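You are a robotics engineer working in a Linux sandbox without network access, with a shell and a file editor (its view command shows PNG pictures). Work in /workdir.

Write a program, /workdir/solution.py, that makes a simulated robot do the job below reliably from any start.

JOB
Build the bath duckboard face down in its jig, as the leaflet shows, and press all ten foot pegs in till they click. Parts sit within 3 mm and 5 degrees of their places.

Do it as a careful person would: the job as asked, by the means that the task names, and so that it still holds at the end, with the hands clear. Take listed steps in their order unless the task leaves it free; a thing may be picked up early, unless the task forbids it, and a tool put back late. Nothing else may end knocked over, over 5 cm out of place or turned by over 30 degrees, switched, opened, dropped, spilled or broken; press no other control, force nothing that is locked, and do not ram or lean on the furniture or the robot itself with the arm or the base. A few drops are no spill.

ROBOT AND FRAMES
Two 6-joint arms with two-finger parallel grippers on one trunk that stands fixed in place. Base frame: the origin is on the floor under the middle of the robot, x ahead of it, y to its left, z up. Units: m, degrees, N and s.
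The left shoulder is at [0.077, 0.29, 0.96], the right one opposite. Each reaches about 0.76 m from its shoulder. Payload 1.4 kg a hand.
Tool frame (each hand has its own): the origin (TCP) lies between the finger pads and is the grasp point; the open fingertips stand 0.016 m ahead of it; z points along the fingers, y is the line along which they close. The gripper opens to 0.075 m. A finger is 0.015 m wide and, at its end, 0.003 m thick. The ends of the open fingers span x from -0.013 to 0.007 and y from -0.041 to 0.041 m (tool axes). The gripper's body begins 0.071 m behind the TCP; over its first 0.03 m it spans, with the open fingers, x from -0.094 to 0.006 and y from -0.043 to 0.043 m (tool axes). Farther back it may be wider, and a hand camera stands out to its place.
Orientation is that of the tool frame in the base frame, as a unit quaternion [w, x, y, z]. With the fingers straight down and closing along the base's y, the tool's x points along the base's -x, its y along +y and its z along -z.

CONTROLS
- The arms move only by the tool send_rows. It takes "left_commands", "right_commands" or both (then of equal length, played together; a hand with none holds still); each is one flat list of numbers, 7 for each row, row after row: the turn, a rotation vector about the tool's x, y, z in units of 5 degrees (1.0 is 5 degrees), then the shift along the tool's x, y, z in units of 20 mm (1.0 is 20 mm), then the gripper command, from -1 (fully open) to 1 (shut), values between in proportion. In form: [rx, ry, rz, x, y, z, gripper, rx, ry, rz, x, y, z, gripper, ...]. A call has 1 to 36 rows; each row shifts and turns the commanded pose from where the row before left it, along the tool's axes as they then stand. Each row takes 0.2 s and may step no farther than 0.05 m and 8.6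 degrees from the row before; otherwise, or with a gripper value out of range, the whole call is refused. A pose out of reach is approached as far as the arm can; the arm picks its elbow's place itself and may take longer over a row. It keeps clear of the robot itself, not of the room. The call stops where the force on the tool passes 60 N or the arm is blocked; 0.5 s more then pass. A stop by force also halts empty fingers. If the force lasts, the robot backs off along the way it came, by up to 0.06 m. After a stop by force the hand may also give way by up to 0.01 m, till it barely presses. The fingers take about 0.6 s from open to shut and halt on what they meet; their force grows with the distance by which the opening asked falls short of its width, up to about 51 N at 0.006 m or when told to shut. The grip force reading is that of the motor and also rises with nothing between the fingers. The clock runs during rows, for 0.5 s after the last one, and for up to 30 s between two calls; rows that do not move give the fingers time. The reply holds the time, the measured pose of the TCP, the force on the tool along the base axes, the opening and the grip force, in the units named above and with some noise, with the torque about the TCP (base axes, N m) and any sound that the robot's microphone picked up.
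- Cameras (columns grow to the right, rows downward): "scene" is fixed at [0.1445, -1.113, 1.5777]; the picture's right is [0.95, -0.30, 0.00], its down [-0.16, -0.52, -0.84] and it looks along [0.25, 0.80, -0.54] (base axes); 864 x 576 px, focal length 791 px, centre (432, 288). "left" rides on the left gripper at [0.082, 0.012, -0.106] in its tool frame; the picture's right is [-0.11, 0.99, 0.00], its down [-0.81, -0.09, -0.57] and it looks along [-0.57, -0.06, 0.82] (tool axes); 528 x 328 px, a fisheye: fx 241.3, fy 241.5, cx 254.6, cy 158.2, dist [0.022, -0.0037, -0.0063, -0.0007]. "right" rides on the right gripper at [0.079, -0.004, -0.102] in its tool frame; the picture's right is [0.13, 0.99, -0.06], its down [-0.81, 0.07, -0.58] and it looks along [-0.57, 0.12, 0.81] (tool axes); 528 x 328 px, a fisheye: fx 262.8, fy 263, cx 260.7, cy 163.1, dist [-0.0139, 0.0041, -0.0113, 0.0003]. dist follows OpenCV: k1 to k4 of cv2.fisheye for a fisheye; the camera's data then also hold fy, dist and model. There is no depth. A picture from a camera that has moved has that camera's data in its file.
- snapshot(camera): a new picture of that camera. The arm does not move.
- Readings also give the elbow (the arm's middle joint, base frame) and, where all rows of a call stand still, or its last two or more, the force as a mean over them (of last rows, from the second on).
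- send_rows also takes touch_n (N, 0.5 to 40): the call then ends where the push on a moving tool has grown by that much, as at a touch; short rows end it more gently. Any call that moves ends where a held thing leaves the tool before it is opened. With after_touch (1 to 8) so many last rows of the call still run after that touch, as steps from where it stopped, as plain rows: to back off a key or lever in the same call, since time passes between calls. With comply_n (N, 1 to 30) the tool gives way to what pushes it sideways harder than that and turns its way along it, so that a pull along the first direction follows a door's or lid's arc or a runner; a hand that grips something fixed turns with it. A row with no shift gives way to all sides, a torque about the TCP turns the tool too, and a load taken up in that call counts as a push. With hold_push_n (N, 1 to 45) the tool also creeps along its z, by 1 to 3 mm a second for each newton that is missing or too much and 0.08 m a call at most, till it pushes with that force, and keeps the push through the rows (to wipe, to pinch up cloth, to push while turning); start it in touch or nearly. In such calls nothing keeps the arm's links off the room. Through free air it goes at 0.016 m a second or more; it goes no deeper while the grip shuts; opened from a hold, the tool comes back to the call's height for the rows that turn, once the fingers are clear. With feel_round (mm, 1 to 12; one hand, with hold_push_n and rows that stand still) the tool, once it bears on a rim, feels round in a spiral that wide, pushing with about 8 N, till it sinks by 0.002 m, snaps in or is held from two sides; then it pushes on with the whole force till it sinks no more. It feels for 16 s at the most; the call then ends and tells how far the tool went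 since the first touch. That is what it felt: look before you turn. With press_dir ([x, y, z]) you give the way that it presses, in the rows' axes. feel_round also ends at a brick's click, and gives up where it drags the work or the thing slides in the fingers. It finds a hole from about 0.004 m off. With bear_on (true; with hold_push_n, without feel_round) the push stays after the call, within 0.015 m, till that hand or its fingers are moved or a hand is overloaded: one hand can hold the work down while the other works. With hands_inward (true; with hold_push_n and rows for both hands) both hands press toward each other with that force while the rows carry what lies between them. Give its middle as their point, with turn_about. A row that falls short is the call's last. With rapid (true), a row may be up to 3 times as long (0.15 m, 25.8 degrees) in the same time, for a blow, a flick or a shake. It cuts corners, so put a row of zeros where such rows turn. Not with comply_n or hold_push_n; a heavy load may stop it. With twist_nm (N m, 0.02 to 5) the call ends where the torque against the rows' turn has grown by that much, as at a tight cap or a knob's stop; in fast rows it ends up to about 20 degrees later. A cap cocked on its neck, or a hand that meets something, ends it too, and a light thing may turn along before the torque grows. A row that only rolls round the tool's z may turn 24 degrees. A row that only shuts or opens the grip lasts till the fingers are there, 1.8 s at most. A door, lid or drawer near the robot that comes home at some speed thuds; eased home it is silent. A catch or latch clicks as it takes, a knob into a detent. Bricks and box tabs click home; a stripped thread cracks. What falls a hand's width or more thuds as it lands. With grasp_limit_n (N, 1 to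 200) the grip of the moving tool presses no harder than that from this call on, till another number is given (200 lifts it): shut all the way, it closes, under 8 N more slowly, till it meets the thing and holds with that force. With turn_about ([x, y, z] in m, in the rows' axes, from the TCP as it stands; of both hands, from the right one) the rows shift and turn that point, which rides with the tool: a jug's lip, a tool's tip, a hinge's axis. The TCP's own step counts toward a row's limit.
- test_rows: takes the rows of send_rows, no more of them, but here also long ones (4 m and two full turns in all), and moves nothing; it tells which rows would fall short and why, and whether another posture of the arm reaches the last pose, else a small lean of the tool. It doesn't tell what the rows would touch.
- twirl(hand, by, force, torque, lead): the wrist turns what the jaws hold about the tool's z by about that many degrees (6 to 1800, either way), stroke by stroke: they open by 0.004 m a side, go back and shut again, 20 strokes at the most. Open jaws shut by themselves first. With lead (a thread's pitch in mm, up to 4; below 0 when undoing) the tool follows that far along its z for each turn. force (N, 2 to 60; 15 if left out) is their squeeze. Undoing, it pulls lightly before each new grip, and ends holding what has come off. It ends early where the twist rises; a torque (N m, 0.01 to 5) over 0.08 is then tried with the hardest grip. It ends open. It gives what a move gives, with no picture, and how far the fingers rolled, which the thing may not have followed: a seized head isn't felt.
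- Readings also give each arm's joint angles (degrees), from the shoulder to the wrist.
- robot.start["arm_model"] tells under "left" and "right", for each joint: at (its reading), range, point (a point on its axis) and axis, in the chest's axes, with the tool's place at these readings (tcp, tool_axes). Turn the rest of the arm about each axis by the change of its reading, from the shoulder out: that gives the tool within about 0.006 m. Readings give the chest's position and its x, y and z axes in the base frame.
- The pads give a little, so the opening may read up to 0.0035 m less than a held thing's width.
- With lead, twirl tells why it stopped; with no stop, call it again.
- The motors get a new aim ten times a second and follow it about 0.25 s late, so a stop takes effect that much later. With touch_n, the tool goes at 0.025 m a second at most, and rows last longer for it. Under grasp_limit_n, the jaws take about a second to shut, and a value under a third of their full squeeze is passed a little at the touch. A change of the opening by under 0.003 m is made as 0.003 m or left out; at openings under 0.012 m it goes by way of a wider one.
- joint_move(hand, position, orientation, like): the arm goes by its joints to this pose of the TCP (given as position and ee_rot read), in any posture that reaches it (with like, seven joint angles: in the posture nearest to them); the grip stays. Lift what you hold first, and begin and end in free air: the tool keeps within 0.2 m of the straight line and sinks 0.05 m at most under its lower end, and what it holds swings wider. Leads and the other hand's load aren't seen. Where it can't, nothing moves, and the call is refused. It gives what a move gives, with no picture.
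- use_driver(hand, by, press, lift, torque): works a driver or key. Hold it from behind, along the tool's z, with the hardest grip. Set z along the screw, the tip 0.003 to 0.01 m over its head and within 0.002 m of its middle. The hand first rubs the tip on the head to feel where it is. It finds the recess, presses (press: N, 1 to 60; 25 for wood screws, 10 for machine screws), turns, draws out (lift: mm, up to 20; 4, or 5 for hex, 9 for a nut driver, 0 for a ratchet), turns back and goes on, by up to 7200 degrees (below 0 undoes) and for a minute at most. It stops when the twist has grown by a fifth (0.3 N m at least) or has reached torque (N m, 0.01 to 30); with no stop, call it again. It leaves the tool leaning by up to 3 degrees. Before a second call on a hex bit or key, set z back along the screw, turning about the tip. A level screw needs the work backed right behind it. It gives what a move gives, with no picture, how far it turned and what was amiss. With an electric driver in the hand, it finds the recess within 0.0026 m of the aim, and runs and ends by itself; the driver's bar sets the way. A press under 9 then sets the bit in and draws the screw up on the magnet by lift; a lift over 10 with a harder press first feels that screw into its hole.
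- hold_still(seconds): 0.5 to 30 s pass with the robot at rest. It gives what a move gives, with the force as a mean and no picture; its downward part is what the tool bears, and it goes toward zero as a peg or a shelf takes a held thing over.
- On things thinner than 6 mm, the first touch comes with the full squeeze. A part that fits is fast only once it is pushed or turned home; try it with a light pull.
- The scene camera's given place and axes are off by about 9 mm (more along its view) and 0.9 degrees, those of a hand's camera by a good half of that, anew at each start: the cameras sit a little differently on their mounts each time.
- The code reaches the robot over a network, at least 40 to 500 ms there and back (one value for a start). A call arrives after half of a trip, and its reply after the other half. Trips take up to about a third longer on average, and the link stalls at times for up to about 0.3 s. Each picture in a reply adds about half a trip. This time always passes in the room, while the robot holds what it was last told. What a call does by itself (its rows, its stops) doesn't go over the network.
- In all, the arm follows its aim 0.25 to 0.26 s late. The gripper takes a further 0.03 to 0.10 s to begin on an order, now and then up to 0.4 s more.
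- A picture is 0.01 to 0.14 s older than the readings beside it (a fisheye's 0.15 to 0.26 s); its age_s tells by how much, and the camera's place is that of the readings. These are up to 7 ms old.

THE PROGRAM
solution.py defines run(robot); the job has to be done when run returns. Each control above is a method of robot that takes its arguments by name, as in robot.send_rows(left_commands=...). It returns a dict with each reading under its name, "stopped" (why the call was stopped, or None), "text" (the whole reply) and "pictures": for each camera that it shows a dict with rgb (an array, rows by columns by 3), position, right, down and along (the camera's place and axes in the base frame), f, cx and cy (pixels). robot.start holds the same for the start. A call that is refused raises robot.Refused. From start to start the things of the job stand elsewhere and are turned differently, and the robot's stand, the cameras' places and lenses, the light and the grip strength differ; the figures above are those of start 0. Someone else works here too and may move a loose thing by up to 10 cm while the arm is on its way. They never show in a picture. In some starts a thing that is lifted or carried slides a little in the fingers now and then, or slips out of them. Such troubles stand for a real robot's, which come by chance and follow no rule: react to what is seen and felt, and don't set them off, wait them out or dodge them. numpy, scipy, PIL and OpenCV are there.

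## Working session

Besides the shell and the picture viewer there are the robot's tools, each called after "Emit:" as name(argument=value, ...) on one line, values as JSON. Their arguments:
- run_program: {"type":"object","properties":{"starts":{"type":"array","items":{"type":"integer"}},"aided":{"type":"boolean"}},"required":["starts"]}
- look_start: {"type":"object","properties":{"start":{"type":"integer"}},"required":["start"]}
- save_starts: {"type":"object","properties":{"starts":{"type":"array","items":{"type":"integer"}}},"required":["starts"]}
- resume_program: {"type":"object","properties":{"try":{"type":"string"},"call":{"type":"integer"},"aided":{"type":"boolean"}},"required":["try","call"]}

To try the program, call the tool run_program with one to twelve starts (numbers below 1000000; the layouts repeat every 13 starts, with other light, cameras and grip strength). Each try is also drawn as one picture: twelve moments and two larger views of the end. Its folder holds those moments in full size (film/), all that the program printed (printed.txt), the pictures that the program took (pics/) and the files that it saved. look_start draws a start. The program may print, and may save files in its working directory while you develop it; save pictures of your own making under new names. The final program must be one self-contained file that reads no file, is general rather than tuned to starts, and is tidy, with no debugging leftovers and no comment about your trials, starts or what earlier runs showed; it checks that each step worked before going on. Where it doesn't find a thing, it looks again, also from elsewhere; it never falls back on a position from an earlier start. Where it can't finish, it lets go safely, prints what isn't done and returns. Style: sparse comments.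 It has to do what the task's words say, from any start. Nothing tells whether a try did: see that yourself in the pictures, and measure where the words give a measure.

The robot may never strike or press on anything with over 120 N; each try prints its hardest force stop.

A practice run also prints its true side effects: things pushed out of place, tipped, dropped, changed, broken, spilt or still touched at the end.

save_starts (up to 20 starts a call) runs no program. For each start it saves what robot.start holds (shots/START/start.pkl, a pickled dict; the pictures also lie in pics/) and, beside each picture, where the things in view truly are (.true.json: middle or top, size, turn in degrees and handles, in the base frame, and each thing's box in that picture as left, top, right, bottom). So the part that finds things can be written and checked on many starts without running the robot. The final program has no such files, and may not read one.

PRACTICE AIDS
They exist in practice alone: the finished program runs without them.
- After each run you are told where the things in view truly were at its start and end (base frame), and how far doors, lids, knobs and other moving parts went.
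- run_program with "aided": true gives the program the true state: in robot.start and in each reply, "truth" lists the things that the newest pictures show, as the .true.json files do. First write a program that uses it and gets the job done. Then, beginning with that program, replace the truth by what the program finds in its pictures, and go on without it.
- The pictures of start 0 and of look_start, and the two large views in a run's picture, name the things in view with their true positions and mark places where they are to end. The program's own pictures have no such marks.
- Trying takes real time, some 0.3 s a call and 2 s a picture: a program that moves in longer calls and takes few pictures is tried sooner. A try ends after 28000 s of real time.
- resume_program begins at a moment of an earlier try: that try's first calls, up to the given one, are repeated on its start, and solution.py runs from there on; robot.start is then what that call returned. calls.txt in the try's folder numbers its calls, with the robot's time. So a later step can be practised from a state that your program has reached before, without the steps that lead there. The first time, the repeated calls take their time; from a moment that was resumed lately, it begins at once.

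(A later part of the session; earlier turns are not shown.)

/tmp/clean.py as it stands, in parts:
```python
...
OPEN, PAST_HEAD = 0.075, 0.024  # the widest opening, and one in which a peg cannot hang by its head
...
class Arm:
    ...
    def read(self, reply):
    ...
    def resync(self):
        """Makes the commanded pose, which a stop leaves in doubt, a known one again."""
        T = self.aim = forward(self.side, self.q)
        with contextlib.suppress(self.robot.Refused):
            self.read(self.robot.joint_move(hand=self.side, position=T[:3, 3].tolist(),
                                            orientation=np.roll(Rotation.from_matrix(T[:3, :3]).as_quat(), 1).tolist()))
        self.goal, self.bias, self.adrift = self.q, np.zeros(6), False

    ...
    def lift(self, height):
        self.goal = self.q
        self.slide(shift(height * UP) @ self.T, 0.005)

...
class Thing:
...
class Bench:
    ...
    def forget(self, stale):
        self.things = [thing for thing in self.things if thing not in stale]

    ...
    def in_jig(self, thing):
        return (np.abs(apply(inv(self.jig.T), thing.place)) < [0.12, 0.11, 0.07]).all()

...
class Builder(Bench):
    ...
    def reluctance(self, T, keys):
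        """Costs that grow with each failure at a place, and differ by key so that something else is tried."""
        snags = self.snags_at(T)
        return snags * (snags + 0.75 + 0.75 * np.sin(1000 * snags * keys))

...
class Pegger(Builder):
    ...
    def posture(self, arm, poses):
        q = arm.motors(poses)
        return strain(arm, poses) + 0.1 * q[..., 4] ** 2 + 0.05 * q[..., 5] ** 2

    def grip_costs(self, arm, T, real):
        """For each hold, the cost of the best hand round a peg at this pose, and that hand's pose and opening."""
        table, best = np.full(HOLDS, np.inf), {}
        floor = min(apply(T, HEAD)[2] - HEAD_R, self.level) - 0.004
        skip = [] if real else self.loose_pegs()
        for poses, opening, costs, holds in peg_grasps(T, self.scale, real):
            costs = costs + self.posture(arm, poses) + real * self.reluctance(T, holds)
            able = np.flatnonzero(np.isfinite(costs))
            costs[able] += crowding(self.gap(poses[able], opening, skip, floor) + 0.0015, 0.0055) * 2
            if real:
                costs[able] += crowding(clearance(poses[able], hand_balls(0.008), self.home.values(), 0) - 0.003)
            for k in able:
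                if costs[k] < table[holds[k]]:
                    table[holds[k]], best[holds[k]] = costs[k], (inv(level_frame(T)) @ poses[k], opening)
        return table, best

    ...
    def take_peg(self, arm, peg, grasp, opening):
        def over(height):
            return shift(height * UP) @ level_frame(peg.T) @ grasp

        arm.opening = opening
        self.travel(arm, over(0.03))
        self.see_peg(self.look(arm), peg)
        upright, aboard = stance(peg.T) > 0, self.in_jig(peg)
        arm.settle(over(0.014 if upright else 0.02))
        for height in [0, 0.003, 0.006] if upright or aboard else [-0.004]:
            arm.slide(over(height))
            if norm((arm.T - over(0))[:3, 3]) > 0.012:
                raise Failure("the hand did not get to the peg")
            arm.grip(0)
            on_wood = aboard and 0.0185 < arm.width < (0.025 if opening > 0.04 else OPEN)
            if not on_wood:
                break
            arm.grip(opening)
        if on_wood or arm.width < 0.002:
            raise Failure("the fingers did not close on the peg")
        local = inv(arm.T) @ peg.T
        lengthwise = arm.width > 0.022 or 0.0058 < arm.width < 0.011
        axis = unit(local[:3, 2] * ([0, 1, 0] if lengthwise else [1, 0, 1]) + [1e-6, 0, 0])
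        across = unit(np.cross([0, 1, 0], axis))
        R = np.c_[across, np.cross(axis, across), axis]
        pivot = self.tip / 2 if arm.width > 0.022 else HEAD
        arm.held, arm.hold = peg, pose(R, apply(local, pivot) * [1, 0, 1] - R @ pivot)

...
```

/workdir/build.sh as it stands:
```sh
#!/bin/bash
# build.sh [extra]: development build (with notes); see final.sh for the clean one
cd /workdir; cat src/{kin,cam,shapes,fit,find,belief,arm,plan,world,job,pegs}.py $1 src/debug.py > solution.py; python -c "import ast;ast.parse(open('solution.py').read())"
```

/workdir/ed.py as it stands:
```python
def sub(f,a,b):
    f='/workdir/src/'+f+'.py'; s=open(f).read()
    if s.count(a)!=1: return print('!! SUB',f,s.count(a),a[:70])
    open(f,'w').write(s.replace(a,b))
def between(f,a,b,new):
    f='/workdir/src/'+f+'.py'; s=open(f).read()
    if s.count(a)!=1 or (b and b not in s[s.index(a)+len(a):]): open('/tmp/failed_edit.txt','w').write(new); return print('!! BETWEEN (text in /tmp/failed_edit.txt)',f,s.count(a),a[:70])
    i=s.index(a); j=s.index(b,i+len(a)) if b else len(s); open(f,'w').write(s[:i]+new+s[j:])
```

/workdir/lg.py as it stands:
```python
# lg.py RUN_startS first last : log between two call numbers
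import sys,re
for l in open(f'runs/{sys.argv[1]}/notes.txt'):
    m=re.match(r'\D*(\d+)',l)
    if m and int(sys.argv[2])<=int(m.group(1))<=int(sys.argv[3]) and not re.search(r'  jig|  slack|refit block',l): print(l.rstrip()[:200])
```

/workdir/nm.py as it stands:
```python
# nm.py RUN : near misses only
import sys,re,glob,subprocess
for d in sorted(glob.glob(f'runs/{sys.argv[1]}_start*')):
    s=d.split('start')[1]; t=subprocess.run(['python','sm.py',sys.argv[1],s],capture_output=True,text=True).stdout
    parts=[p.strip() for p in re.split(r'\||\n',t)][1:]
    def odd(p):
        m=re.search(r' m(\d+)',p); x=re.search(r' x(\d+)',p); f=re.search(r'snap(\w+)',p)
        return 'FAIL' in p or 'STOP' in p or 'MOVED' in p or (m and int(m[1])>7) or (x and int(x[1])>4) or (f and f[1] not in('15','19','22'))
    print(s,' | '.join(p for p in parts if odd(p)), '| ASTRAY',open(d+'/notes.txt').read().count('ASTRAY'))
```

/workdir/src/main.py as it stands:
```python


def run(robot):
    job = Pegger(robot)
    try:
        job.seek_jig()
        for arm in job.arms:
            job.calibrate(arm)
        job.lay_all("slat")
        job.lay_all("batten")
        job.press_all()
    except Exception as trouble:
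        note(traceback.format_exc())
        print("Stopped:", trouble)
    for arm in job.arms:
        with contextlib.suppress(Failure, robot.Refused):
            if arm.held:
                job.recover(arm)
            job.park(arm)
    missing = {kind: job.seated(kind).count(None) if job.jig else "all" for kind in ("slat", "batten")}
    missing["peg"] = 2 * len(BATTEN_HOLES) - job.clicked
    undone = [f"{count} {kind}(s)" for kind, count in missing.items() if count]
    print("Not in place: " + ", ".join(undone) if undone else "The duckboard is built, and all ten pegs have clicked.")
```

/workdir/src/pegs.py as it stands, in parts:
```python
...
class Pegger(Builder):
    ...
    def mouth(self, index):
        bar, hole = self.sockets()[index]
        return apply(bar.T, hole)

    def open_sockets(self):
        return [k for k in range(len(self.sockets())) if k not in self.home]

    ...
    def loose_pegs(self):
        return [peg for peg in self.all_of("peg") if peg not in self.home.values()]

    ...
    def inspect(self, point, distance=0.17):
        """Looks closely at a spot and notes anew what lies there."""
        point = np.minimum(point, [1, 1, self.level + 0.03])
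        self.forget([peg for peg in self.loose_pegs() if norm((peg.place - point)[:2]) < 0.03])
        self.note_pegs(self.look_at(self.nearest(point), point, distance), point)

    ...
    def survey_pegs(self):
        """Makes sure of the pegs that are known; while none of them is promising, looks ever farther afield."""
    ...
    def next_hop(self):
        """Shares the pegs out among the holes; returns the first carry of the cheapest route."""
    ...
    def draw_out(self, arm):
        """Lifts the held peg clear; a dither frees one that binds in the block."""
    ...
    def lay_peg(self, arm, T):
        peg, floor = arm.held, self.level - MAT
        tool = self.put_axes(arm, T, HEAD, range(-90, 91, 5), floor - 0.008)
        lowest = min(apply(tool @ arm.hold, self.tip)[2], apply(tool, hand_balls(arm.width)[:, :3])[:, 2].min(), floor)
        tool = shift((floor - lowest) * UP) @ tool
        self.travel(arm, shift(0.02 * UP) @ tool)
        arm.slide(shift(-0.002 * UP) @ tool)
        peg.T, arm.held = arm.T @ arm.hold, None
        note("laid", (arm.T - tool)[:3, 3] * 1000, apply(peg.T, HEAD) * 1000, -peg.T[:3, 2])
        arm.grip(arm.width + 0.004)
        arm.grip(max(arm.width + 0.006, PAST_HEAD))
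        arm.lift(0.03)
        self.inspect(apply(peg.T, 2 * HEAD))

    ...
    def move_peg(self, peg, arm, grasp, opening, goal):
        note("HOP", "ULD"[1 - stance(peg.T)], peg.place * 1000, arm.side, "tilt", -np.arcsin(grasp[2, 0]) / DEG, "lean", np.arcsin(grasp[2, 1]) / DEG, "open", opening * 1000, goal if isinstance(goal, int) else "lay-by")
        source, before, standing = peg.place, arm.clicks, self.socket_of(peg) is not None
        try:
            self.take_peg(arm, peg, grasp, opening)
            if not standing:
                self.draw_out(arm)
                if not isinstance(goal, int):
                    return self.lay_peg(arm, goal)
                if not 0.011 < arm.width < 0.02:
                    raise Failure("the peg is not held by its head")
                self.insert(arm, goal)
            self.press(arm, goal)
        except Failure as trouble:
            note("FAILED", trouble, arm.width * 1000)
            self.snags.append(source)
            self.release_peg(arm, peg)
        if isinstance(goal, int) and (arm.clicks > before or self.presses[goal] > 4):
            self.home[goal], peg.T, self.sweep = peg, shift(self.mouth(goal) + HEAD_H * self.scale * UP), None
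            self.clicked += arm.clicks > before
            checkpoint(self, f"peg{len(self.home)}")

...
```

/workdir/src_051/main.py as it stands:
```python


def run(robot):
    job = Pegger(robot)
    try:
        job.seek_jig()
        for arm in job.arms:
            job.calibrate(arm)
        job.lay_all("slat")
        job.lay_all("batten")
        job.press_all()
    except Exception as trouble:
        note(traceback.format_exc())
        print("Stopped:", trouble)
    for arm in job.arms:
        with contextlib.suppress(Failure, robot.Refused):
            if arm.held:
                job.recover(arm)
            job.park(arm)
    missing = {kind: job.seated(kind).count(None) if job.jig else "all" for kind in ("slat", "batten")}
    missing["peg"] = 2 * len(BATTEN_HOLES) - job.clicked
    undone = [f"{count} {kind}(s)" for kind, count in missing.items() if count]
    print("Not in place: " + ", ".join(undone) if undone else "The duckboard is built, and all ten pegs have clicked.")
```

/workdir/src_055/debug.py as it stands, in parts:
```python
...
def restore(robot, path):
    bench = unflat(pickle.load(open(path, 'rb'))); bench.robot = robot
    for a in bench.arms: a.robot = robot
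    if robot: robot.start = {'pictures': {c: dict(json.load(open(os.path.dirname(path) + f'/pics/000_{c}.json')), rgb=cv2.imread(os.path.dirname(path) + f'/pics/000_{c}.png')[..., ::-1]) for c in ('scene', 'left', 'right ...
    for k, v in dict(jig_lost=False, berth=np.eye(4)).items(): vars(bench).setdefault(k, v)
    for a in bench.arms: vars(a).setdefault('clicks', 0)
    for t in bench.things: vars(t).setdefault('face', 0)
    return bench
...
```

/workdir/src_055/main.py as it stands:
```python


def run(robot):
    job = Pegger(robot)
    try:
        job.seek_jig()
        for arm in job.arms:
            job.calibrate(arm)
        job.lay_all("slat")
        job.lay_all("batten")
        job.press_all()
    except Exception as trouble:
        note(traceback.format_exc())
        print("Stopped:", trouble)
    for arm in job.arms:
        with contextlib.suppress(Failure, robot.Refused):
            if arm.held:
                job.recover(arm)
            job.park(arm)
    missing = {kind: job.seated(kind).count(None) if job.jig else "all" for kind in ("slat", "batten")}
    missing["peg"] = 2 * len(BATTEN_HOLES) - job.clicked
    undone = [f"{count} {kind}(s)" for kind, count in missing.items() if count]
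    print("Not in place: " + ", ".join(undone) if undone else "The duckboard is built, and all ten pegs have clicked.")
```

```bash
cd /workdir && cat > e15.py <<'E'
from ed import *
sub('pegs','''                arm.lift(0.03)
                spot = max(''','''                self.draw_out(arm)
                spot = max(''')
E
python e15.py; cat > src/x25.py <<'E'


def run(robot):
    start = robot.start
    job = restore(robot, '/workdir/runs/055_start193/peg9.pkl')
    if start["clock"] > 1600:
        for arm in job.arms:
            arm.read(start)
            arm.resync()
        job.forget(job.loose_pegs())
        job.inspect(job.mouth(7))
    for _ in range(7):
        if not job.open_sockets():
            break
        with contextlib.suppress(Failure):
            job.survey_pegs()
            job.move_peg(*job.next_hop())
    print(job.clicked)
E
./build.sh src/x25.py
```

```text
(no output)
```

Emit:
resume_program(try="055_start193", call=547)

```text
start 193: the program ran to its end; ended at 1883 s after 42 calls; force stops 0; side effects: the hand isn't clear of db foot9; picture: runs/056_start193/film.png
truly, at the start (base frame, m): duckboard jig middle [0.513, 0.11, 0.754], turned -90.0 degrees; cypress slat middle [0.521, 0.273, 0.746], turned 178.0 degrees; cypress slat middle [0.449, 0.328, 0.746], turned 3.0 degrees; cypress slat middle [0.503, 0.381, 0.746], turned -177.0 degrees; cypress slat middle [0.494, 0.437, 0.746], turned -174.0 degrees; cypress slat middle [0.498, 0.492, 0.746], turned -177.0 degrees; notched batten middle [0.469, -0.082, 0.748], turned -78.0 degrees; notched batten middle [0.34, 0.07, 0.74], turned 23.0 degrees; foot peg middle [0.437, -0.18, 0.758], turned -90.0 degrees; foot peg middle [0.439,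 -0.223, 0.758], turned -69.0 degrees; foot peg middle [0.441, -0.267, 0.758], turned 131.0 degrees; foot peg middle [0.48, -0.178, 0.758], turned -31.0 degrees; foot peg middle [0.482, -0.221, 0.758], turned -50.0 degrees; foot peg middle [0.484, -0.265, 0.758], turned 131.0 degrees; foot peg middle [0.632, -0.178, 0.747], turned -160.0 degrees; foot peg middle [0.654, -0.128, 0.747], turned 144.0 degrees
truly, at the end (base frame, m): duckboard jig middle [0.513, 0.109, 0.754], turned -89.0 degrees; cypress slat middle [0.473, 0.109, 0.755], turned 91.0 degrees; cypress slat middle [0.591, 0.11, 0.755], turned 91.0 degrees; cypress slat middle [0.512, 0.109, 0.755], turned 91.0 degrees; cypress slat middle [0.552, 0.11, 0.755], turned -89.0 degrees; cypress slat middle [0.434, 0.109, 0.755], turned 91.0 degrees; notched batten middle [0.512, 0.169, 0.766], turned -89.0 degrees; notched batten middle [0.513, 0.049, 0.766], turned 91.0 degrees; foot peg middle [0.59, 0.17, 0.769], turned -64.0 degrees; foot peg middle [0.513, 0.049, 0.77], turned -31.0 degrees; foot peg middle [0.474, 0.048, 0.77], turned -179.0 degrees; foot peg middle [0.434, 0.169, 0.769], turned 3.0 degrees; foot peg middle [0.552, 0.049, 0.77], turned -16.0 degrees; foot peg middle [0.435, 0.048, 0.769], turned -174.0 degrees; foot peg middle [0.473, 0.169, 0.769], turned -175.0 degrees; foot peg middle [0.551, 0.17, 0.769], turned 152.0 degrees
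10
```

```bash
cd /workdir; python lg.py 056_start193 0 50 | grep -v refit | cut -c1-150
```

```text
c4 t1740 p0 found peg L [488.9 173.8 782.5] [0.99 -0.15 -0.00] 0.95 52
c4 t1740 p0 found peg L [523.3 193.2 770.2] [0.99 -0.03 0.14] 0.66 33
c4 t1740 p0 routes [10.3]
c4 t1740 p0 HOP L [484.0 174.6 782.5] left tilt 20.00 lean 0.00 open 32.00 lay-by
c8 t1769 p1 at grasp [0.02 0.03 0.01 -0.64 0.30 -1.3] dz 1.40
c9 t1771 p1 closed 14.80
c9 t1771 p1 hold [1.4 0.00 11.2] -69.55
c10 t1774 p1 drawn [0.53 -0.12 36.2]
c10 t1774 p1 put 0.01 tilt 20.45 lean 0.00 q [-58.6 43.8 98.3 15.5 -7.6 20.0]
c12 t1782 p1 laid [-0.25 -0.75 -0.05] [289.9 -81.1 741.3] [0.26 -0.97 0.00]
c19 t1804 p2 found peg L [290.5 -79.7 743.2] [0.23 -0.95 -0.19] 0.95 57
c19 t1804 p2 routes [5.2]
c19 t1804 p2 HOP L [289.3 -74.9 744.1] right tilt -30.00 lean 0.00 open 32.00 7
c24 t1836 p3 at grasp [-0.15 0.30 0.06 0.61 -0.37 -0.91] dz 1.10
c25 t1838 p3 closed 13.80
c25 t1838 p3 hold [6.1 0.00 14.3] 48.50
c26 t1840 p3 drawn [1.3 1.1 34.4]
c26 t1840 p3 put 0.00 tilt 48.50 lean 0.00 q [45.8 63.8 60.1 7.3 0.99 4.8]
c28 t1848 p4 hold [6.2 0.14 13.8] 48.23
c28 t1848 p4 put 0.00 tilt 48.23 lean 0.00 q [45.8 64.2 59.4 8.1 0.92 4.6]
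c30 t1852 p5 hold [6.2 -0.03 13.8] 48.19
c31 t1855 p5 try [0.00 0.00] [1.0 0.00] above [-0.05 -0.68 4.1] landed [2.0 0.78 -0.86]
c34 t1861 p5 try [-1.0 -0.50] [1.5 0.35] above [-2.5 -0.42 8.7] landed [-1.5 -0.98 -4.3]
c35 t1863 p5 deeper [-3.6 0.06 -9.4]
c36 t1866 p5 push 15 [-5.5 -0.84 -2.9] [-5.0 -0.18 13.9]  0
c37 t1870 p5 push 19 [-8.0 -0.73 -7.3] [1.3 0.54 17.9]  0
c38 t1873 p5 push 22 [-8.1 -0.57 -9.2] [2.6 1.0 17.2]  0
c39 t1877 p5 SAID heard: snap
c39 t1877 p5 push 24 [-8.1 -0.56 -11.7] [6.7 1.2 15.5]  1
c40 t1880 p5 eased [-0.56 -1.5 -0.32]
c42 t1883 p5 CHECKPOINT peg10
c42 t1883 p5 real 262.50 cpu 33.06
```

Emit:
resume_program(try="055_start193", call=481)

```text
start 193: the program ran to its end; ended at 1684 s after 45 calls; force stops 0; side effects: none; picture: runs/057_start193/film.png
truly, at the start (base frame, m): duckboard jig middle [0.513, 0.11, 0.754], turned -90.0 degrees; cypress slat middle [0.521, 0.273, 0.746], turned 178.0 degrees; cypress slat middle [0.449, 0.328, 0.746], turned 3.0 degrees; cypress slat middle [0.503, 0.381, 0.746], turned -177.0 degrees; cypress slat middle [0.494, 0.437, 0.746], turned -174.0 degrees; cypress slat middle [0.498, 0.492, 0.746], turned -177.0 degrees; notched batten middle [0.469, -0.082, 0.748], turned -78.0 degrees; notched batten middle [0.34, 0.07, 0.74], turned 23.0 degrees; foot peg middle [0.437, -0.18, 0.758], turned -90.0 degrees; foot peg middle [0.439, -0.223, 0.758], turned -69.0 degrees; foot peg middle [0.441, -0.267, 0.758], turned 131.0 degrees; foot peg middle [0.48, -0.178, 0.758], turned -31.0 degrees; foot peg middle [0.482, -0.221, 0.758], turned -50.0 degrees; foot peg middle [0.484, -0.265, 0.758], turned 131.0 degrees; foot peg middle [0.632, -0.178, 0.747], turned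 -160.0 degrees; foot peg middle [0.654, -0.128, 0.747], turned 144.0 degrees
truly, at the end (base frame, m): duckboard jig middle [0.513, 0.11, 0.754], turned -90.0 degrees; cypress slat middle [0.473, 0.109, 0.755], turned 91.0 degrees; cypress slat middle [0.591, 0.11, 0.755], turned 91.0 degrees; cypress slat middle [0.512, 0.11, 0.755], turned 90.0 degrees; cypress slat middle [0.552, 0.11, 0.755], turned -89.0 degrees; cypress slat middle [0.434, 0.109, 0.755], turned 91.0 degrees; notched batten middle [0.512, 0.17, 0.766], turned -89.0 degrees; notched batten middle [0.513, 0.049, 0.766], turned 91.0 degrees; foot peg middle [0.59, 0.171, 0.769], turned -64.0 degrees; foot peg middle [0.513, 0.049, 0.77], turned -31.0 degrees; foot peg middle [0.474, 0.049, 0.77], turned -179.0 degrees; foot peg middle [0.434, 0.169, 0.769], turned 3.0 degrees; foot peg middle [0.552, 0.049, 0.77], turned -16.0 degrees; foot peg middle [0.435, 0.048, 0.769], turned -174.0 degrees; foot peg middle [0.473, 0.17, 0.769], turned -175.0 degrees; foot peg middle [0.551, 0.17, 0.769], turned 152.0 degrees
10
```

```bash
cd /workdir && python sm.py 057 193 | cut -c1-250; cat > e16.py <<'E'
from ed import *
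sub('pegs','''            on_wood = aboard and 0.0185 < arm.width < (0.025 if opening > 0.04 else OPEN)
''','''            on_wood = aboard and arm.width > 0.0185
''')
sub('pegs','''            costs = costs + self.posture(arm, poses) + real * self.reluctance(T, holds)
''','''            if opening > 0.04 and self.in_jig(Thing("peg", None, T)):
                continue  # a peg is as long as a slat is wide, so this grip could not be told from one on a slat
            costs = costs + self.posture(arm, poses) + real * self.reluctance(T, holds)
''')
E
python e16.py && python final.py /tmp/clean.py && ./build.sh src/main.py
```

```text
== 193 
 c0 p-1 Lr t30 l-8 o32>lay-by w14 | c16 p1 Ll t-35 l0 o32>7 w14 x4 snap22 z-0.2
unused set()
undefined set()
2170 lines; over 120: 0 over 130: 0
```

Emit:
run_program(starts=[196,197,198,199,200,201,202,203])

```text
start 196: the program ran to its end; ended at 1271 s after 433 calls; force stops 0; side effects: none; picture: runs/058_start196/film.png
truly, at the start (base frame, m): duckboard jig middle [0.559, -0.022, 0.755], turned 5.0 degrees; cypress slat middle [0.572, 0.154, 0.747], turned 175.0 degrees; cypress slat middle [0.56, 0.217, 0.747], turned -178.0 degrees; cypress slat middle [0.57, 0.28, 0.747], turned 1.0 degrees; cypress slat middle [0.571, 0.349, 0.747], turned 177.0 degrees; cypress slat middle [0.574, 0.393, 0.747], turned 178.0 degrees; notched batten middle [0.549, -0.164, 0.749], turned 93.0 degrees; notched batten middle [0.556, -0.234, 0.749], turned 96.0 degrees; foot peg middle [0.458, -0.279, 0.76], turned 37.0 degrees; foot peg middle [0.457, -0.323, 0.76], turned -92.0 degrees; foot peg middle [0.455, -0.367, 0.76], turned -35.0 degrees; foot peg middle [0.502, -0.28, 0.76], turned 60.0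 degrees; foot peg middle [0.5, -0.324, 0.76], turned -176.0 degrees; foot peg middle [0.499, -0.368, 0.76], turned 89.0 degrees; foot peg middle [0.628, -0.397, 0.749], turned -9.0 degrees; foot peg middle [0.613, -0.321, 0.749], turned -91.0 degrees
truly, at the end (base frame, m): duckboard jig middle [0.559, -0.022, 0.755], turned 5.0 degrees; cypress slat middle [0.558, -0.022, 0.757], turned -175.0 degrees; cypress slat middle [0.566, -0.1, 0.757], turned 5.0 degrees; cypress slat middle [0.562, -0.061, 0.757], turned 5.0 degrees; cypress slat middle [0.551, 0.057, 0.757], turned -175.0 degrees; cypress slat middle [0.555, 0.017, 0.757], turned -175.0 degrees; notched batten middle [0.619, -0.016, 0.768], turned -175.0 degrees; notched batten middle [0.498, -0.027, 0.768], turned -174.0 degrees; foot peg middle [0.494, 0.011, 0.771], turned 67.0 degrees; foot peg middle [0.49, 0.051, 0.771], turned -54.0 degrees; foot peg middle [0.623, -0.055, 0.772], turned -2.0 degrees; foot peg middle [0.497, -0.027, 0.771], turned 84.0 degrees; foot peg middle [0.627, -0.095, 0.771], turned -156.0 degrees; foot peg middle [0.505, -0.106, 0.771], turned 113.0 degrees; foot peg middle [0.612, 0.063, 0.771], turned 164.0 degrees; foot peg middle [0.619, -0.016, 0.771], turned -162.0 degrees
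The duckboard is built, and all ten pegs have clicked.

start 197: the program ran to its end; ended at 1721 s after 516 calls; force stops 0; side effects: none; picture: runs/058_start197/film.png
truly, at the start (base frame, m): duckboard jig middle [0.552, -0.106, 0.76], turned -98.0 degrees; cypress slat middle [0.556, 0.065, 0.752], turned 166.0 degrees; cypress slat middle [0.572, 0.126, 0.752], turned 164.0 degrees; cypress slat middle [0.6, 0.182, 0.752], turned -15.0 degrees; cypress slat middle [0.618, 0.235, 0.752], turned 167.0 degrees; cypress slat middle [0.623, 0.284, 0.752], turned 166.0 degrees; notched batten middle [0.409, -0.242, 0.754], turned -118.0 degrees; notched batten middle [0.464, -0.326, 0.754], turned 76.0 degrees; foot peg middle [0.362, -0.361, 0.764], turned 61.0 degrees; foot peg middle [0.351, -0.404, 0.764], turned -104.0 degrees; foot peg middle [0.32, -0.444, 0.764], turned 119.0 degrees; foot peg middle [0.405, -0.371, 0.764], turned 71.0 degrees; foot peg middle [0.394, -0.415, 0.764], turned -19.0 degrees; foot peg middle [0.383, -0.459, 0.764], turned 108.0 degrees; foot peg middle [0.435, -0.513, 0.753], turned -73.0 degrees; foot peg middle [0.41, -0.543, 0.746], turned -137.0 degrees
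truly, at the end (base frame, m): duckboard jig middle [0.551, -0.106, 0.76], turned -98.0 degrees; cypress slat middle [0.63, -0.117, 0.761], turned -98.0 degrees; cypress slat middle [0.591, -0.111, 0.761], turned 82.0 degrees; cypress slat middle [0.551, -0.106, 0.761], turned -98.0 degrees; cypress slat middle [0.471, -0.094, 0.761], turned 82.0 degrees; cypress slat middle [0.511, -0.1, 0.761], turned 82.0 degrees; notched batten middle [0.541, -0.167, 0.773], turned -98.0 degrees; notched batten middle [0.559, -0.044, 0.773], turned 82.0 degrees; foot peg middle [0.462, -0.156, 0.776], turned 91.0 degrees; foot peg middle [0.48, -0.032, 0.776], turned -47.0 degrees; foot peg middle [0.582, -0.173, 0.776], turned 143.0 degrees; foot peg middle [0.52, -0.038, 0.776], turned 109.0 degrees; foot peg middle [0.502, -0.162, 0.776], turned 21.0 degrees; foot peg middle [0.542, -0.167, 0.776], turned 146.0 degrees; foot peg middle [0.599, -0.049, 0.776], turned 141.0 degrees; foot peg middle [0.622, -0.179, 0.776], turned -157.0 degrees
The duckboard is built, and all ten pegs have clicked.

start 198: the program ran to its end; ended at 1249 s after 422 calls; force stops 0; side effects: none; picture: runs/058_start198/film.png
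truly, at the start (base frame, m): duckboard jig middle [0.531, 0.046, 0.76], turned -89.0 degrees; cypress slat middle [0.541, 0.241, 0.752], turned 178.0 degrees; cypress slat middle [0.541, 0.295, 0.752], turned 175.0 degrees; cypress slat middle [0.554, 0.354, 0.752], turned 175.0 degrees; cypress slat middle [0.543, 0.417, 0.752], turned -7.0 degrees; cypress slat middle [0.551, 0.47, 0.752], turned 172.0 degrees; notched batten middle [0.514, -0.129, 0.754], turned 93.0 degrees; notched batten middle [0.483, -0.18, 0.754], turned -89.0 degrees; foot peg middle [0.398, -0.23, 0.764], turned 77.0 degrees; foot peg middle [0.394, -0.277, 0.764], turned -137.0 degrees; foot peg middle [0.391, -0.323, 0.764], turned -61.0 degrees; foot peg middle [0.444, -0.234, 0.764], turned -13.0 degrees; foot peg middle [0.44, -0.28, 0.764], turned -65.0 degrees; foot peg middle [0.436, -0.327, 0.764], turned -20.0 degrees; foot peg middle [0.585, -0.232, 0.753], turned 87.0 degrees; foot peg middle [0.505, -0.367, 0.753], turned -154.0 degrees
truly, at the end (base frame, m): duckboard jig middle [0.531, 0.045, 0.76], turned -89.0 degrees; cypress slat middle [0.572, 0.046, 0.761], turned 91.0 degrees; cypress slat middle [0.488, 0.045, 0.761], turned 91.0 degrees; cypress slat middle [0.614, 0.047, 0.761], turned 91.0 degrees; cypress slat middle [0.53, 0.046, 0.761], turned -89.0 degrees; cypress slat middle [0.447, 0.044, 0.761], turned 91.0 degrees; notched batten middle [0.529, 0.11, 0.773], turned 91.0 degrees; notched batten middle [0.531, -0.019, 0.773], turned -89.0 degrees; foot peg middle [0.615, -0.018, 0.777], turned 89.0 degrees; foot peg middle [0.448, -0.02, 0.777], turned -108.0 degrees; foot peg middle [0.531, -0.019, 0.777], turned -31.0 degrees; foot peg middle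 [0.487, 0.11, 0.777], turned 21.0 degrees; foot peg middle [0.573, -0.018, 0.777], turned -36.0 degrees; foot peg middle [0.489, -0.02, 0.777], turned 15.0 degrees; foot peg middle [0.571, 0.111, 0.777], turned 148.0 degrees; foot peg middle [0.613, 0.112, 0.776], turned 170.0 degrees
The duckboard is built, and all ten pegs have clicked.

start 199: the program ran to its end; ended at 1541 s after 451 calls; force stops 0; side effects: none; picture: runs/058_start199/film.png
truly, at the start (base frame, m): duckboard jig middle [0.484, 0.166, 0.763], turned -84.0 degrees; cypress slat middle [0.459, 0.333, 0.755], turned 179.0 degrees; cypress slat middle [0.472, 0.397, 0.755], turned 10.0 degrees; cypress slat middle [0.45, 0.446, 0.755], turned -172.0 degrees; cypress slat middle [0.441, 0.502, 0.755], turned -178.0 degrees; cypress slat middle [0.404, 0.556, 0.755], turned 3.0 degrees; notched batten middle [0.498, 0.001, 0.757], turned 96.0 degrees; notched batten middle [0.516, -0.045, 0.757], turned 97.0 degrees; foot peg middle [0.44, -0.121, 0.767], turned 165.0 degrees; foot peg middle [0.446, -0.164, 0.767], turned -111.0 degrees; foot peg middle [0.459, -0.227, 0.767], turned 173.0 degrees; foot peg middle [0.469, -0.085, 0.756], turned 82.0 degrees; foot peg middle [0.489, -0.158, 0.767], turned 158.0 degrees; foot peg middle [0.495, -0.202, 0.767], turned 79.0 degrees; foot peg middle [0.652, -0.082, 0.756], turned -164.0 degrees; foot peg middle [0.652, -0.132, 0.756], turned 127.0 degrees
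truly, at the end (base frame, m): duckboard jig middle [0.484, 0.167, 0.763], turned -84.0 degrees; cypress slat middle [0.561, 0.175, 0.764], turned 96.0 degrees; cypress slat middle [0.483, 0.166, 0.764], turned -84.0 degrees; cypress slat middle [0.444, 0.162, 0.764], turned 96.0 degrees; cypress slat middle [0.523, 0.171, 0.764], turned 96.0 degrees; cypress slat middle [0.406, 0.157, 0.764], turned -83.0 degrees; notched batten middle [0.49, 0.106, 0.775], turned 96.0 degrees; notched batten middle [0.477, 0.227, 0.775], turned 96.0 degrees; foot peg middle [0.438, 0.223, 0.778], turned -146.0 degrees; foot peg middle [0.399, 0.218, 0.778], turned -62.0 degrees; foot peg middle [0.413, 0.097, 0.778], turned 143.0 degrees; foot peg middle [0.476, 0.227, 0.779], turned -134.0 degrees; foot peg middle [0.451, 0.102, 0.778], turned 177.0 degrees; foot peg middle [0.49, 0.106, 0.78], turned 114.0 degrees; foot peg middle [0.529, 0.11, 0.778], turned -149.0 degrees; foot peg middle [0.516, 0.231, 0.779], turned 180.0 degrees
The duckboard is built, and all ten pegs have clicked.

start 200: the program ran to its end; ended at 1417 s after 463 calls; force stops 0; side effects: none; picture: runs/058_start200/film.png
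truly, at the start (base frame, m): duckboard jig middle [0.504, 0.227, 0.757], turned -66.0 degrees; cypress slat middle [0.444, 0.397, 0.749], turned -171.0 degrees; cypress slat middle [0.423, 0.451, 0.749], turned -166.0 degrees; cypress slat middle [0.416, 0.497, 0.749], turned 16.0 degrees; cypress slat middle [0.389, 0.568, 0.749], turned -165.0 degrees; cypress slat middle [0.395, 0.618, 0.749], turned -164.0 degrees; notched batten middle [0.324, 0.06, 0.744], turned -174.0 degrees; notched batten middle [0.531, -0.008, 0.751], turned 102.0 degrees; foot peg middle [0.456, -0.063, 0.762], turned -76.0 degrees; foot peg middle [0.452, -0.127, 0.761], turned -54.0 degrees; foot peg middle [0.459, -0.158, 0.761], turned -19.0 degrees; foot peg middle [0.498, -0.052, 0.762], turned 39.0 degrees; foot peg middle [0.509, -0.095, 0.762], turned -16.0 degrees; foot peg middle [0.525, -0.158, 0.761], turned 144.0 degrees; foot peg middle [0.646, -0.032, 0.751], turned -106.0 degrees; foot peg middle [0.651, -0.105, 0.751], turned 157.0 degrees
truly, at the end (base frame, m): duckboard jig middle [0.503, 0.226, 0.757], turned -66.0 degrees; cypress slat middle [0.503, 0.227, 0.759], turned 114.0 degrees; cypress slat middle [0.467, 0.21, 0.759], turned 114.0 degrees; cypress slat middle [0.539, 0.242, 0.759], turned -66.0 degrees; cypress slat middle [0.575, 0.258, 0.759], turned 114.0 degrees; cypress slat middle [0.431, 0.194, 0.759], turned 114.0 degrees; notched batten middle [0.527, 0.171, 0.77], turned -66.0 degrees; notched batten middle [0.478, 0.283, 0.77], turned 114.0 degrees; foot peg middle [0.564, 0.186, 0.773], turned -47.0 degrees; foot peg middle [0.514, 0.298, 0.773], turned -10.0 degrees; foot peg middle [0.491, 0.154, 0.774], turned 12.0 degrees; foot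 peg middle [0.6, 0.202, 0.773], turned 69.0 degrees; foot peg middle [0.55, 0.314, 0.773], turned 28.0 degrees; foot peg middle [0.455, 0.138, 0.773], turned 104.0 degrees; foot peg middle [0.442, 0.266, 0.773], turned -138.0 degrees; foot peg middle [0.527, 0.171, 0.773], turned -126.0 degrees
The duckboard is built, and all ten pegs have clicked.

start 201: the program ran to its end; ended at 1470 s after 416 calls; force stops 0; side effects: none; picture: runs/058_start201/film.png
truly, at the start (base frame, m): duckboard jig middle [0.512, 0.114, 0.753], turned -84.0 degrees; cypress slat middle [0.495, 0.279, 0.745], turned -180.0 degrees; cypress slat middle [0.517, 0.338, 0.745], turned 178.0 degrees; cypress slat middle [0.489, 0.402, 0.745], turned -180.0 degrees; cypress slat middle [0.498, 0.449, 0.745], turned 180.0 degrees; cypress slat middle [0.491, 0.502, 0.745], turned -178.0 degrees; notched batten middle [0.518, -0.056, 0.747], turned 92.0 degrees; notched batten middle [0.529, -0.097, 0.747], turned -85.0 degrees; foot peg middle [0.431, -0.163, 0.757], turned 97.0 degrees; foot peg middle [0.433, -0.207, 0.757], turned -81.0 degrees; foot peg middle [0.435, -0.251, 0.757], turned -88.0 degrees; foot peg middle [0.474, -0.162, 0.757], turned -51.0 degrees; foot peg middle [0.476, -0.205, 0.757], turned 176.0 degrees; foot peg middle [0.478, -0.249, 0.757], turned -88.0 degrees; foot peg middle [0.653, -0.143, 0.746], turned 170.0 degrees; foot peg middle [0.548, -0.33, 0.739], turned -29.0 degrees
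truly, at the end (base frame, m): duckboard jig middle [0.511, 0.114, 0.753], turned -84.0 degrees; cypress slat middle [0.51, 0.114, 0.754], turned 96.0 degrees; cypress slat middle [0.588, 0.123, 0.754], turned 96.0 degrees; cypress slat middle [0.471, 0.109, 0.754], turned 96.0 degrees; cypress slat middle [0.549, 0.118, 0.754], turned 96.0 degrees; cypress slat middle [0.432, 0.105, 0.754], turned 96.0 degrees; notched batten middle [0.517, 0.054, 0.765], turned 96.0 degrees; notched batten middle [0.503, 0.174, 0.765], turned -84.0 degrees; foot peg middle [0.465, 0.17, 0.769], turned 131.0 degrees; foot peg middle [0.478, 0.049, 0.768], turned -62.0 degrees; foot peg middle [0.425, 0.165, 0.769], turned -45.0 degrees; foot peg middle [0.556, 0.058, 0.769], turned -35.0 degrees; foot peg middle [0.439, 0.044, 0.768], turned -159.0 degrees; foot peg middle [0.517, 0.054, 0.769], turned -59.0 degrees; foot peg middle [0.543, 0.178, 0.769], turned -134.0 degrees; foot peg middle [0.582, 0.183, 0.768], turned 159.0 degrees
The duckboard is built, and all ten pegs have clicked.

start 202: the program ran to its end; ended at 1661 s after 495 calls; force stops 0; side effects: none; picture: runs/058_start202/film.png
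truly, at the start (base frame, m): duckboard jig middle [0.534, 0.099, 0.764], turned -95.0 degrees; cypress slat middle [0.525, 0.31, 0.755], turned 6.0 degrees; cypress slat middle [0.511, 0.364, 0.755], turned -178.0 degrees; cypress slat middle [0.519, 0.418, 0.755], turned -175.0 degrees; cypress slat middle [0.506, 0.483, 0.755], turned -3.0 degrees; cypress slat middle [0.424, 0.529, 0.755], turned -2.0 degrees; notched batten middle [0.286, -0.043, 0.749], turned -54.0 degrees; notched batten middle [0.535, -0.103, 0.757], turned 96.0 degrees; foot peg middle [0.414, -0.186, 0.767], turned -77.0 degrees; foot peg middle [0.438, -0.221, 0.768], turned -88.0 degrees; foot peg middle [0.44, -0.267, 0.768], turned 126.0 degrees; foot peg middle [0.481, -0.172, 0.768], turned 11.0 degrees; foot peg middle [0.483, -0.219, 0.768], turned 98.0 degrees; foot peg middle [0.485, -0.265, 0.768], turned -120.0 degrees; foot peg middle [0.64, -0.14, 0.757], turned 122.0 degrees; foot peg middle [0.608, -0.177, 0.757], turned 176.0 degrees
truly, at the end (base frame, m): duckboard jig middle [0.533, 0.099, 0.764], turned -95.0 degrees; cypress slat middle [0.491, 0.103, 0.765], turned -95.0 degrees; cypress slat middle [0.574, 0.096, 0.765], turned -95.0 degrees; cypress slat middle [0.533, 0.099, 0.765], turned 85.0 degrees; cypress slat middle [0.449, 0.107, 0.765], turned -95.0 degrees; cypress slat middle [0.616, 0.092, 0.765], turned 85.0 degrees; notched batten middle [0.538, 0.164, 0.777], turned 85.0 degrees; notched batten middle [0.527, 0.035, 0.777], turned 85.0 degrees; foot peg middle [0.497, 0.167, 0.78], turned 80.0 degrees; foot peg middle [0.621, 0.156, 0.78], turned -43.0 degrees; foot peg middle [0.444, 0.042, 0.78], turned 166.0 degrees; foot peg middle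 [0.61, 0.028, 0.78], turned 30.0 degrees; foot peg middle [0.568, 0.031, 0.78], turned 117.0 degrees; foot peg middle [0.527, 0.035, 0.78], turned -86.0 degrees; foot peg middle [0.455, 0.171, 0.78], turned 171.0 degrees; foot peg middle [0.538, 0.163, 0.78], turned 148.0 degrees
The duckboard is built, and all ten pegs have clicked.

start 203: the program ran to its end; ended at 1404 s after 454 calls; force stops 0; side effects: none; picture: runs/058_start203/film.png
truly, at the start (base frame, m): duckboard jig middle [0.5, 0.181, 0.753], turned -85.0 degrees; cypress slat middle [0.446, 0.358, 0.745], turned -165.0 degrees; cypress slat middle [0.437, 0.414, 0.745], turned 10.0 degrees; cypress slat middle [0.434, 0.462, 0.745], turned -169.0 degrees; cypress slat middle [0.417, 0.522, 0.745], turned -168.0 degrees; cypress slat middle [0.412, 0.585, 0.745], turned -172.0 degrees; notched batten middle [0.495, -0.005, 0.747], turned 100.0 degrees; notched batten middle [0.304, 0.027, 0.739], turned 175.0 degrees; foot peg middle [0.418, -0.107, 0.758], turned 4.0 degrees; foot peg middle [0.425, -0.152, 0.758], turned 70.0 degrees; foot peg middle [0.431, -0.196, 0.758], turned -159.0 degrees; foot peg middle [0.462, -0.101, 0.758], turned -141.0 degrees; foot peg middle [0.468, -0.145, 0.758], turned -130.0 degrees; foot peg middle [0.475, -0.19, 0.758], turned 155.0 degrees; foot peg middle [0.648, -0.087, 0.747], turned 69.0 degrees; foot peg middle [0.587, -0.05, 0.747], turned -45.0 degrees
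truly, at the end (base frame, m): duckboard jig middle [0.499, 0.181, 0.753], turned -85.0 degrees; cypress slat middle [0.419, 0.174, 0.755], turned 95.0 degrees; cypress slat middle [0.499, 0.181, 0.755], turned -85.0 degrees; cypress slat middle [0.459, 0.178, 0.755], turned 95.0 degrees; cypress slat middle [0.579, 0.188, 0.755], turned -85.0 degrees; cypress slat middle [0.539, 0.185, 0.755], turned 95.0 degrees; notched batten middle [0.494, 0.243, 0.766], turned 95.0 degrees; notched batten middle [0.504, 0.12, 0.766], turned -85.0 degrees; foot peg middle [0.504, 0.12, 0.769], turned 34.0 degrees; foot peg middle [0.414, 0.236, 0.77], turned 110.0 degrees; foot peg middle [0.424, 0.113, 0.769], turned -124.0 degrees; foot peg middle [0.584, 0.126, 0.769], turned -113.0 degrees; foot peg middle [0.454, 0.24, 0.769], turned -90.0 degrees; foot peg middle [0.464, 0.116, 0.77], turned -171.0 degrees; foot peg middle [0.494, 0.243, 0.769], turned 163.0 degrees; foot peg middle [0.544, 0.123, 0.769], turned -151.0 degrees
The duckboard is built, and all ten pegs have clicked.
```

```bash
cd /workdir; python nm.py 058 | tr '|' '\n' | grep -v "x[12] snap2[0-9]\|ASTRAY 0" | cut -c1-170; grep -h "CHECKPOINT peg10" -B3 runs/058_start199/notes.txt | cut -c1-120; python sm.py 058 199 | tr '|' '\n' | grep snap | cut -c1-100
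```

```text
196 c167 b0r 0 MOVED  m4 z0.4 
 c217 p70 Ur t35 l0 o32>0 w14 x3 snap24 z0.1 
197 c392 p98 Ll t-35 l0 o32>2 FAILED the peg is not where it was 31.90 
 c402 p101 Ll t-35 l0 o32>2 w14 x5 snap15 z1.0 
 c484 p112 Lr t-35 l0 o32>5 w14 x5 snap19 z0.1 
198  
199  
200 c142 b0l 8 m18 z0.3 
201 c374 p98 Lr t30 l0 o32>lay-by FAILED the peg is not where it was 32.20 
 c197 p68 Ul t35 l0 o32>0 FAILED the peg is not where it was 32.70 
 c283 p82 Ur t25 l0 o32>6 FAILED the peg is not where it was 32.70 
 c458 p104 Ll t-35 l0 o32>4 w15 x1 snapNone z5.3 FAILED a pose was out of reach 29.70 
 c482 p109 Ul t20 l0 o32>4 w16 x0 snap24 z-0.5 
203  
c447 t1528 p104 SAID heard: snap
c447 t1528 p104 push 19 [-9.2 -3.6 -10.8] [4.7 1.2 11.3]  1
c448 t1530 p104 eased [-2.2 -0.37 -0.06]
c450 t1534 p104 CHECKPOINT peg10
 c176 p64 Ur t20 l0 o32>0 w14 x1 snap15 z0.7 
 c193 p67 Ul t25 l0 o32>6 w14 x2 snap19 z-0.3 
 c215 p70 Ur t30 l0 o32>1 w14 x1 snap19 z-0.2 
 c234 p73 Ul t35 l0 o32>5 w14 x1 snap15 z0.3 
 c254 p76 Ur t35 l0 o32>2 w14 x1 snap15 z0.9 
 c287 p81 Ll t-30 l0 o32>9 w14 x2 snap15 z0.3 
 c326 p86 Ll t-35 l0 o32>8 w14 x1 snap15 z0.3 
 c361 p91 Ll t-30 l0 o32>7 w14 x2 snap19 z0.6 
 c399 p96 Lr t-35 l0 o32>3 w14 x1 snap19 z-0.2 
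 c431 p101 Ll t-35 l0 o32>4 w14 x1 snap19 z-0.1
```

View /workdir/runs/058_start199/film.png

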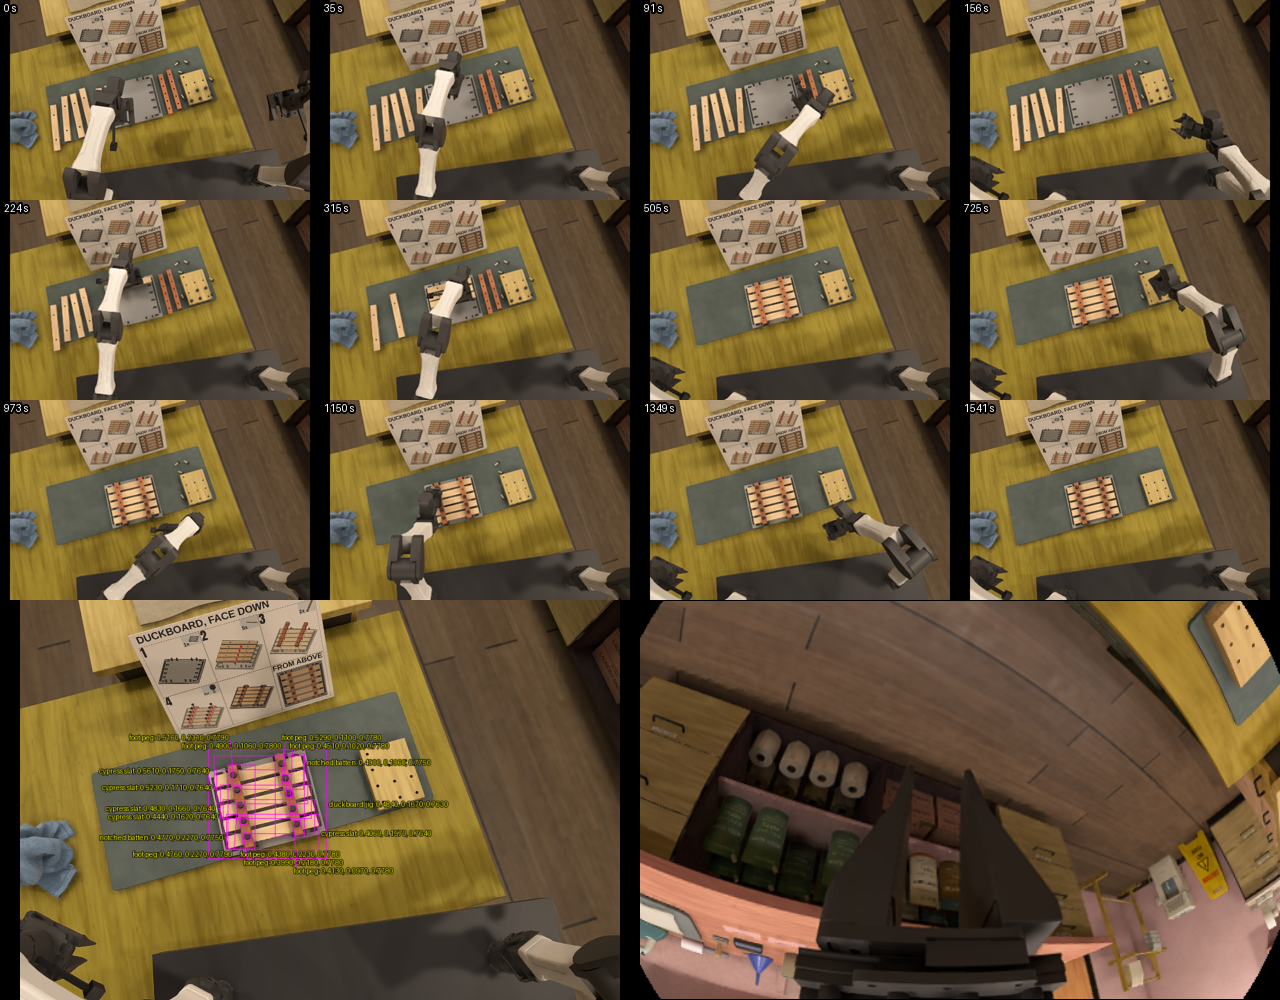

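```bash
cd /workdir && python lg.py 058_start200 142 192 | grep -v refit | cut -c1-130; echo; python lg.py 058_start202 197 204 | cut -c1-140;  python lg.py 058_start202 283 291 | cut -c1-140; python lg.py 058_start202 470 482 | cut -c1-260
```

```text
c142 t432 p52 LEFT [-0.05 0.15 -0.05 -0.04 0.29 0.18]
c142 t432 p52 plan batten 0 left 7.80 0 tilt 15.00 along -0.07 roll 0.00 face 0
c145 t443 p53 at grasp [-0.14 0.28 0.08 1.4 1.4 1.8] open 28.64
c146 t445 p53 closed 21.60 22.63
c151 t459 p55 miss [0.04 0.31 0.05 -0.40 1.2 9.4]
c153 t464 p56 miss [-0.06 -0.25 0.02 4.1 -0.37 4.4]
c155 t469 p57 miss [-0.18 -0.57 0.04 0.22 -0.20 5.5]
c157 t472 p58 miss [-0.11 0.31 -0.03 -2.0 -0.00 3.3]
c159 t476 p59 miss [-0.09 0.31 -0.04 -0.35 -0.28 2.9]
c161 t480 p60 miss [-0.16 0.02 -0.16 -0.36 -0.50 3.2]
c163 t484 p61 miss [-0.08 0.06 0.09 0.21 -0.67 11.4]
c165 t489 p62 miss [0.02 -0.07 -0.04 -0.07 -0.37 3.0]
c167 t493 p63 miss [-0.29 -0.41 -0.11 0.11 -0.33 3.4]
c169 t497 p64 miss [-0.20 -0.24 0.21 0.43 0.00 3.4]
c171 t500 p65 miss [-0.19 -0.21 -0.06 0.39 -0.15 3.2]
c173 t504 p66 miss [-0.08 0.00 0.12 0.10 -0.00 2.9]
c175 t508 p67 miss [-0.14 0.15 0.09 -0.36 -0.96 10.1]
c177 t513 p68 miss [0.01 -0.42 -0.02 0.45 -0.51 3.2]
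c179 t517 p69 miss [-0.22 -0.29 0.03 0.27 -0.26 3.2]
c181 t521 p70 miss [0.04 -0.23 -0.00 0.36 -0.34 3.1]
c183 t524 p71 miss [-0.29 0.19 0.02 0.30 -0.27 2.6]
c185 t528 p72 miss [-0.48 -0.04 0.06 0.15 -0.20 2.6]
c188 t532 p73 LEFT [-0.06 0.12 0.00 0.19 -0.35 0.34]
c190 t540 p74 CHECKPOINT batten

c197 t615 p68 CHECKPOINT peg1
c197 t615 p68 routes [4.2 4.2 4.4 4.3 4.2 11.8 10.3 10.9 10.4]
c197 t615 p68 HOP U [406.6 -182.8 783.7] left tilt 35.00 lean 0.00 open 32.00 0
c199 t628 p69   refit peg 0.54 30 [0.91 3.0 -0.00 -3.1 -0.70 -2.8]
c199 t628 p69 FAILED the peg is not where it was 32.70
c283 t911 p82 CHECKPOINT peg5
c283 t911 p82 routes [11.8 10.3 10.9 10.4 5.1]
c283 t911 p82 HOP U [405.8 -183.0 783.7] right tilt 25.00 lean 0.00 open 32.00 6
c285 t927 p83   refit peg 0.25 13 [-2.8 -0.94 -0.00 -1.1 -0.32 -1.6]
c285 t927 p83 FAILED the peg is not where it was 32.70
c289 t937 p84 found peg L [385.6 -184.9 752.8] [1.00 0.02 0.04] 0.87 45
c289 t937 p84 routes [11.8 10.3 10.9 10.5 7.5]
c289 t937 p84 HOP L [380.7 -185.0 752.6] left tilt -35.00 lean 0.00 open 32.00 3
c470 t1586 p107 deeper [-3.0 -0.47 -8.5]
c471 t1590 p107 push 15 [-6.9 -2.6 -0.36] [1.4 1.3 13.6]  0
c472 t1594 p107 push 19 [-8.7 -3.5 -3.4] [0.60 1.4 18.1]  0
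c473 t1597 p107 push 22 [-10.1 -2.3 -6.0] [1.8 1.1 18.7]  0
c474 t1598 p107 SAID left hand out of reach, approached as far as the arm can: row 1 (row 1: the arm would meet the robot's body; short by 0.005 m and 2.0 degrees)
c475 t1599 p107 eased [-1.3 -0.15 5.3]
c476 t1599 p108   refit peg 0.45 9 [0.68 13.0 -0.00 0.00 0.23 -2.4]
c477 t1601 p108 SAID left hand out of reach, approached as far as the arm can: row 1 (row 1: the arm can't take that pose from this posture; short by 0.0 m and 3.0 degrees)
c478 t1602 p108 FAILED a pose was out of reach 29.70
c482 t1613 p109 found peg U [447.0 174.9 796.4] [-0.02 -0.00 -1.00] 0.97 35
c482 t1613 p109 HOP U [447.0 174.9 801.4] left tilt 20.00 lean 0.00 open 32.00 4
```

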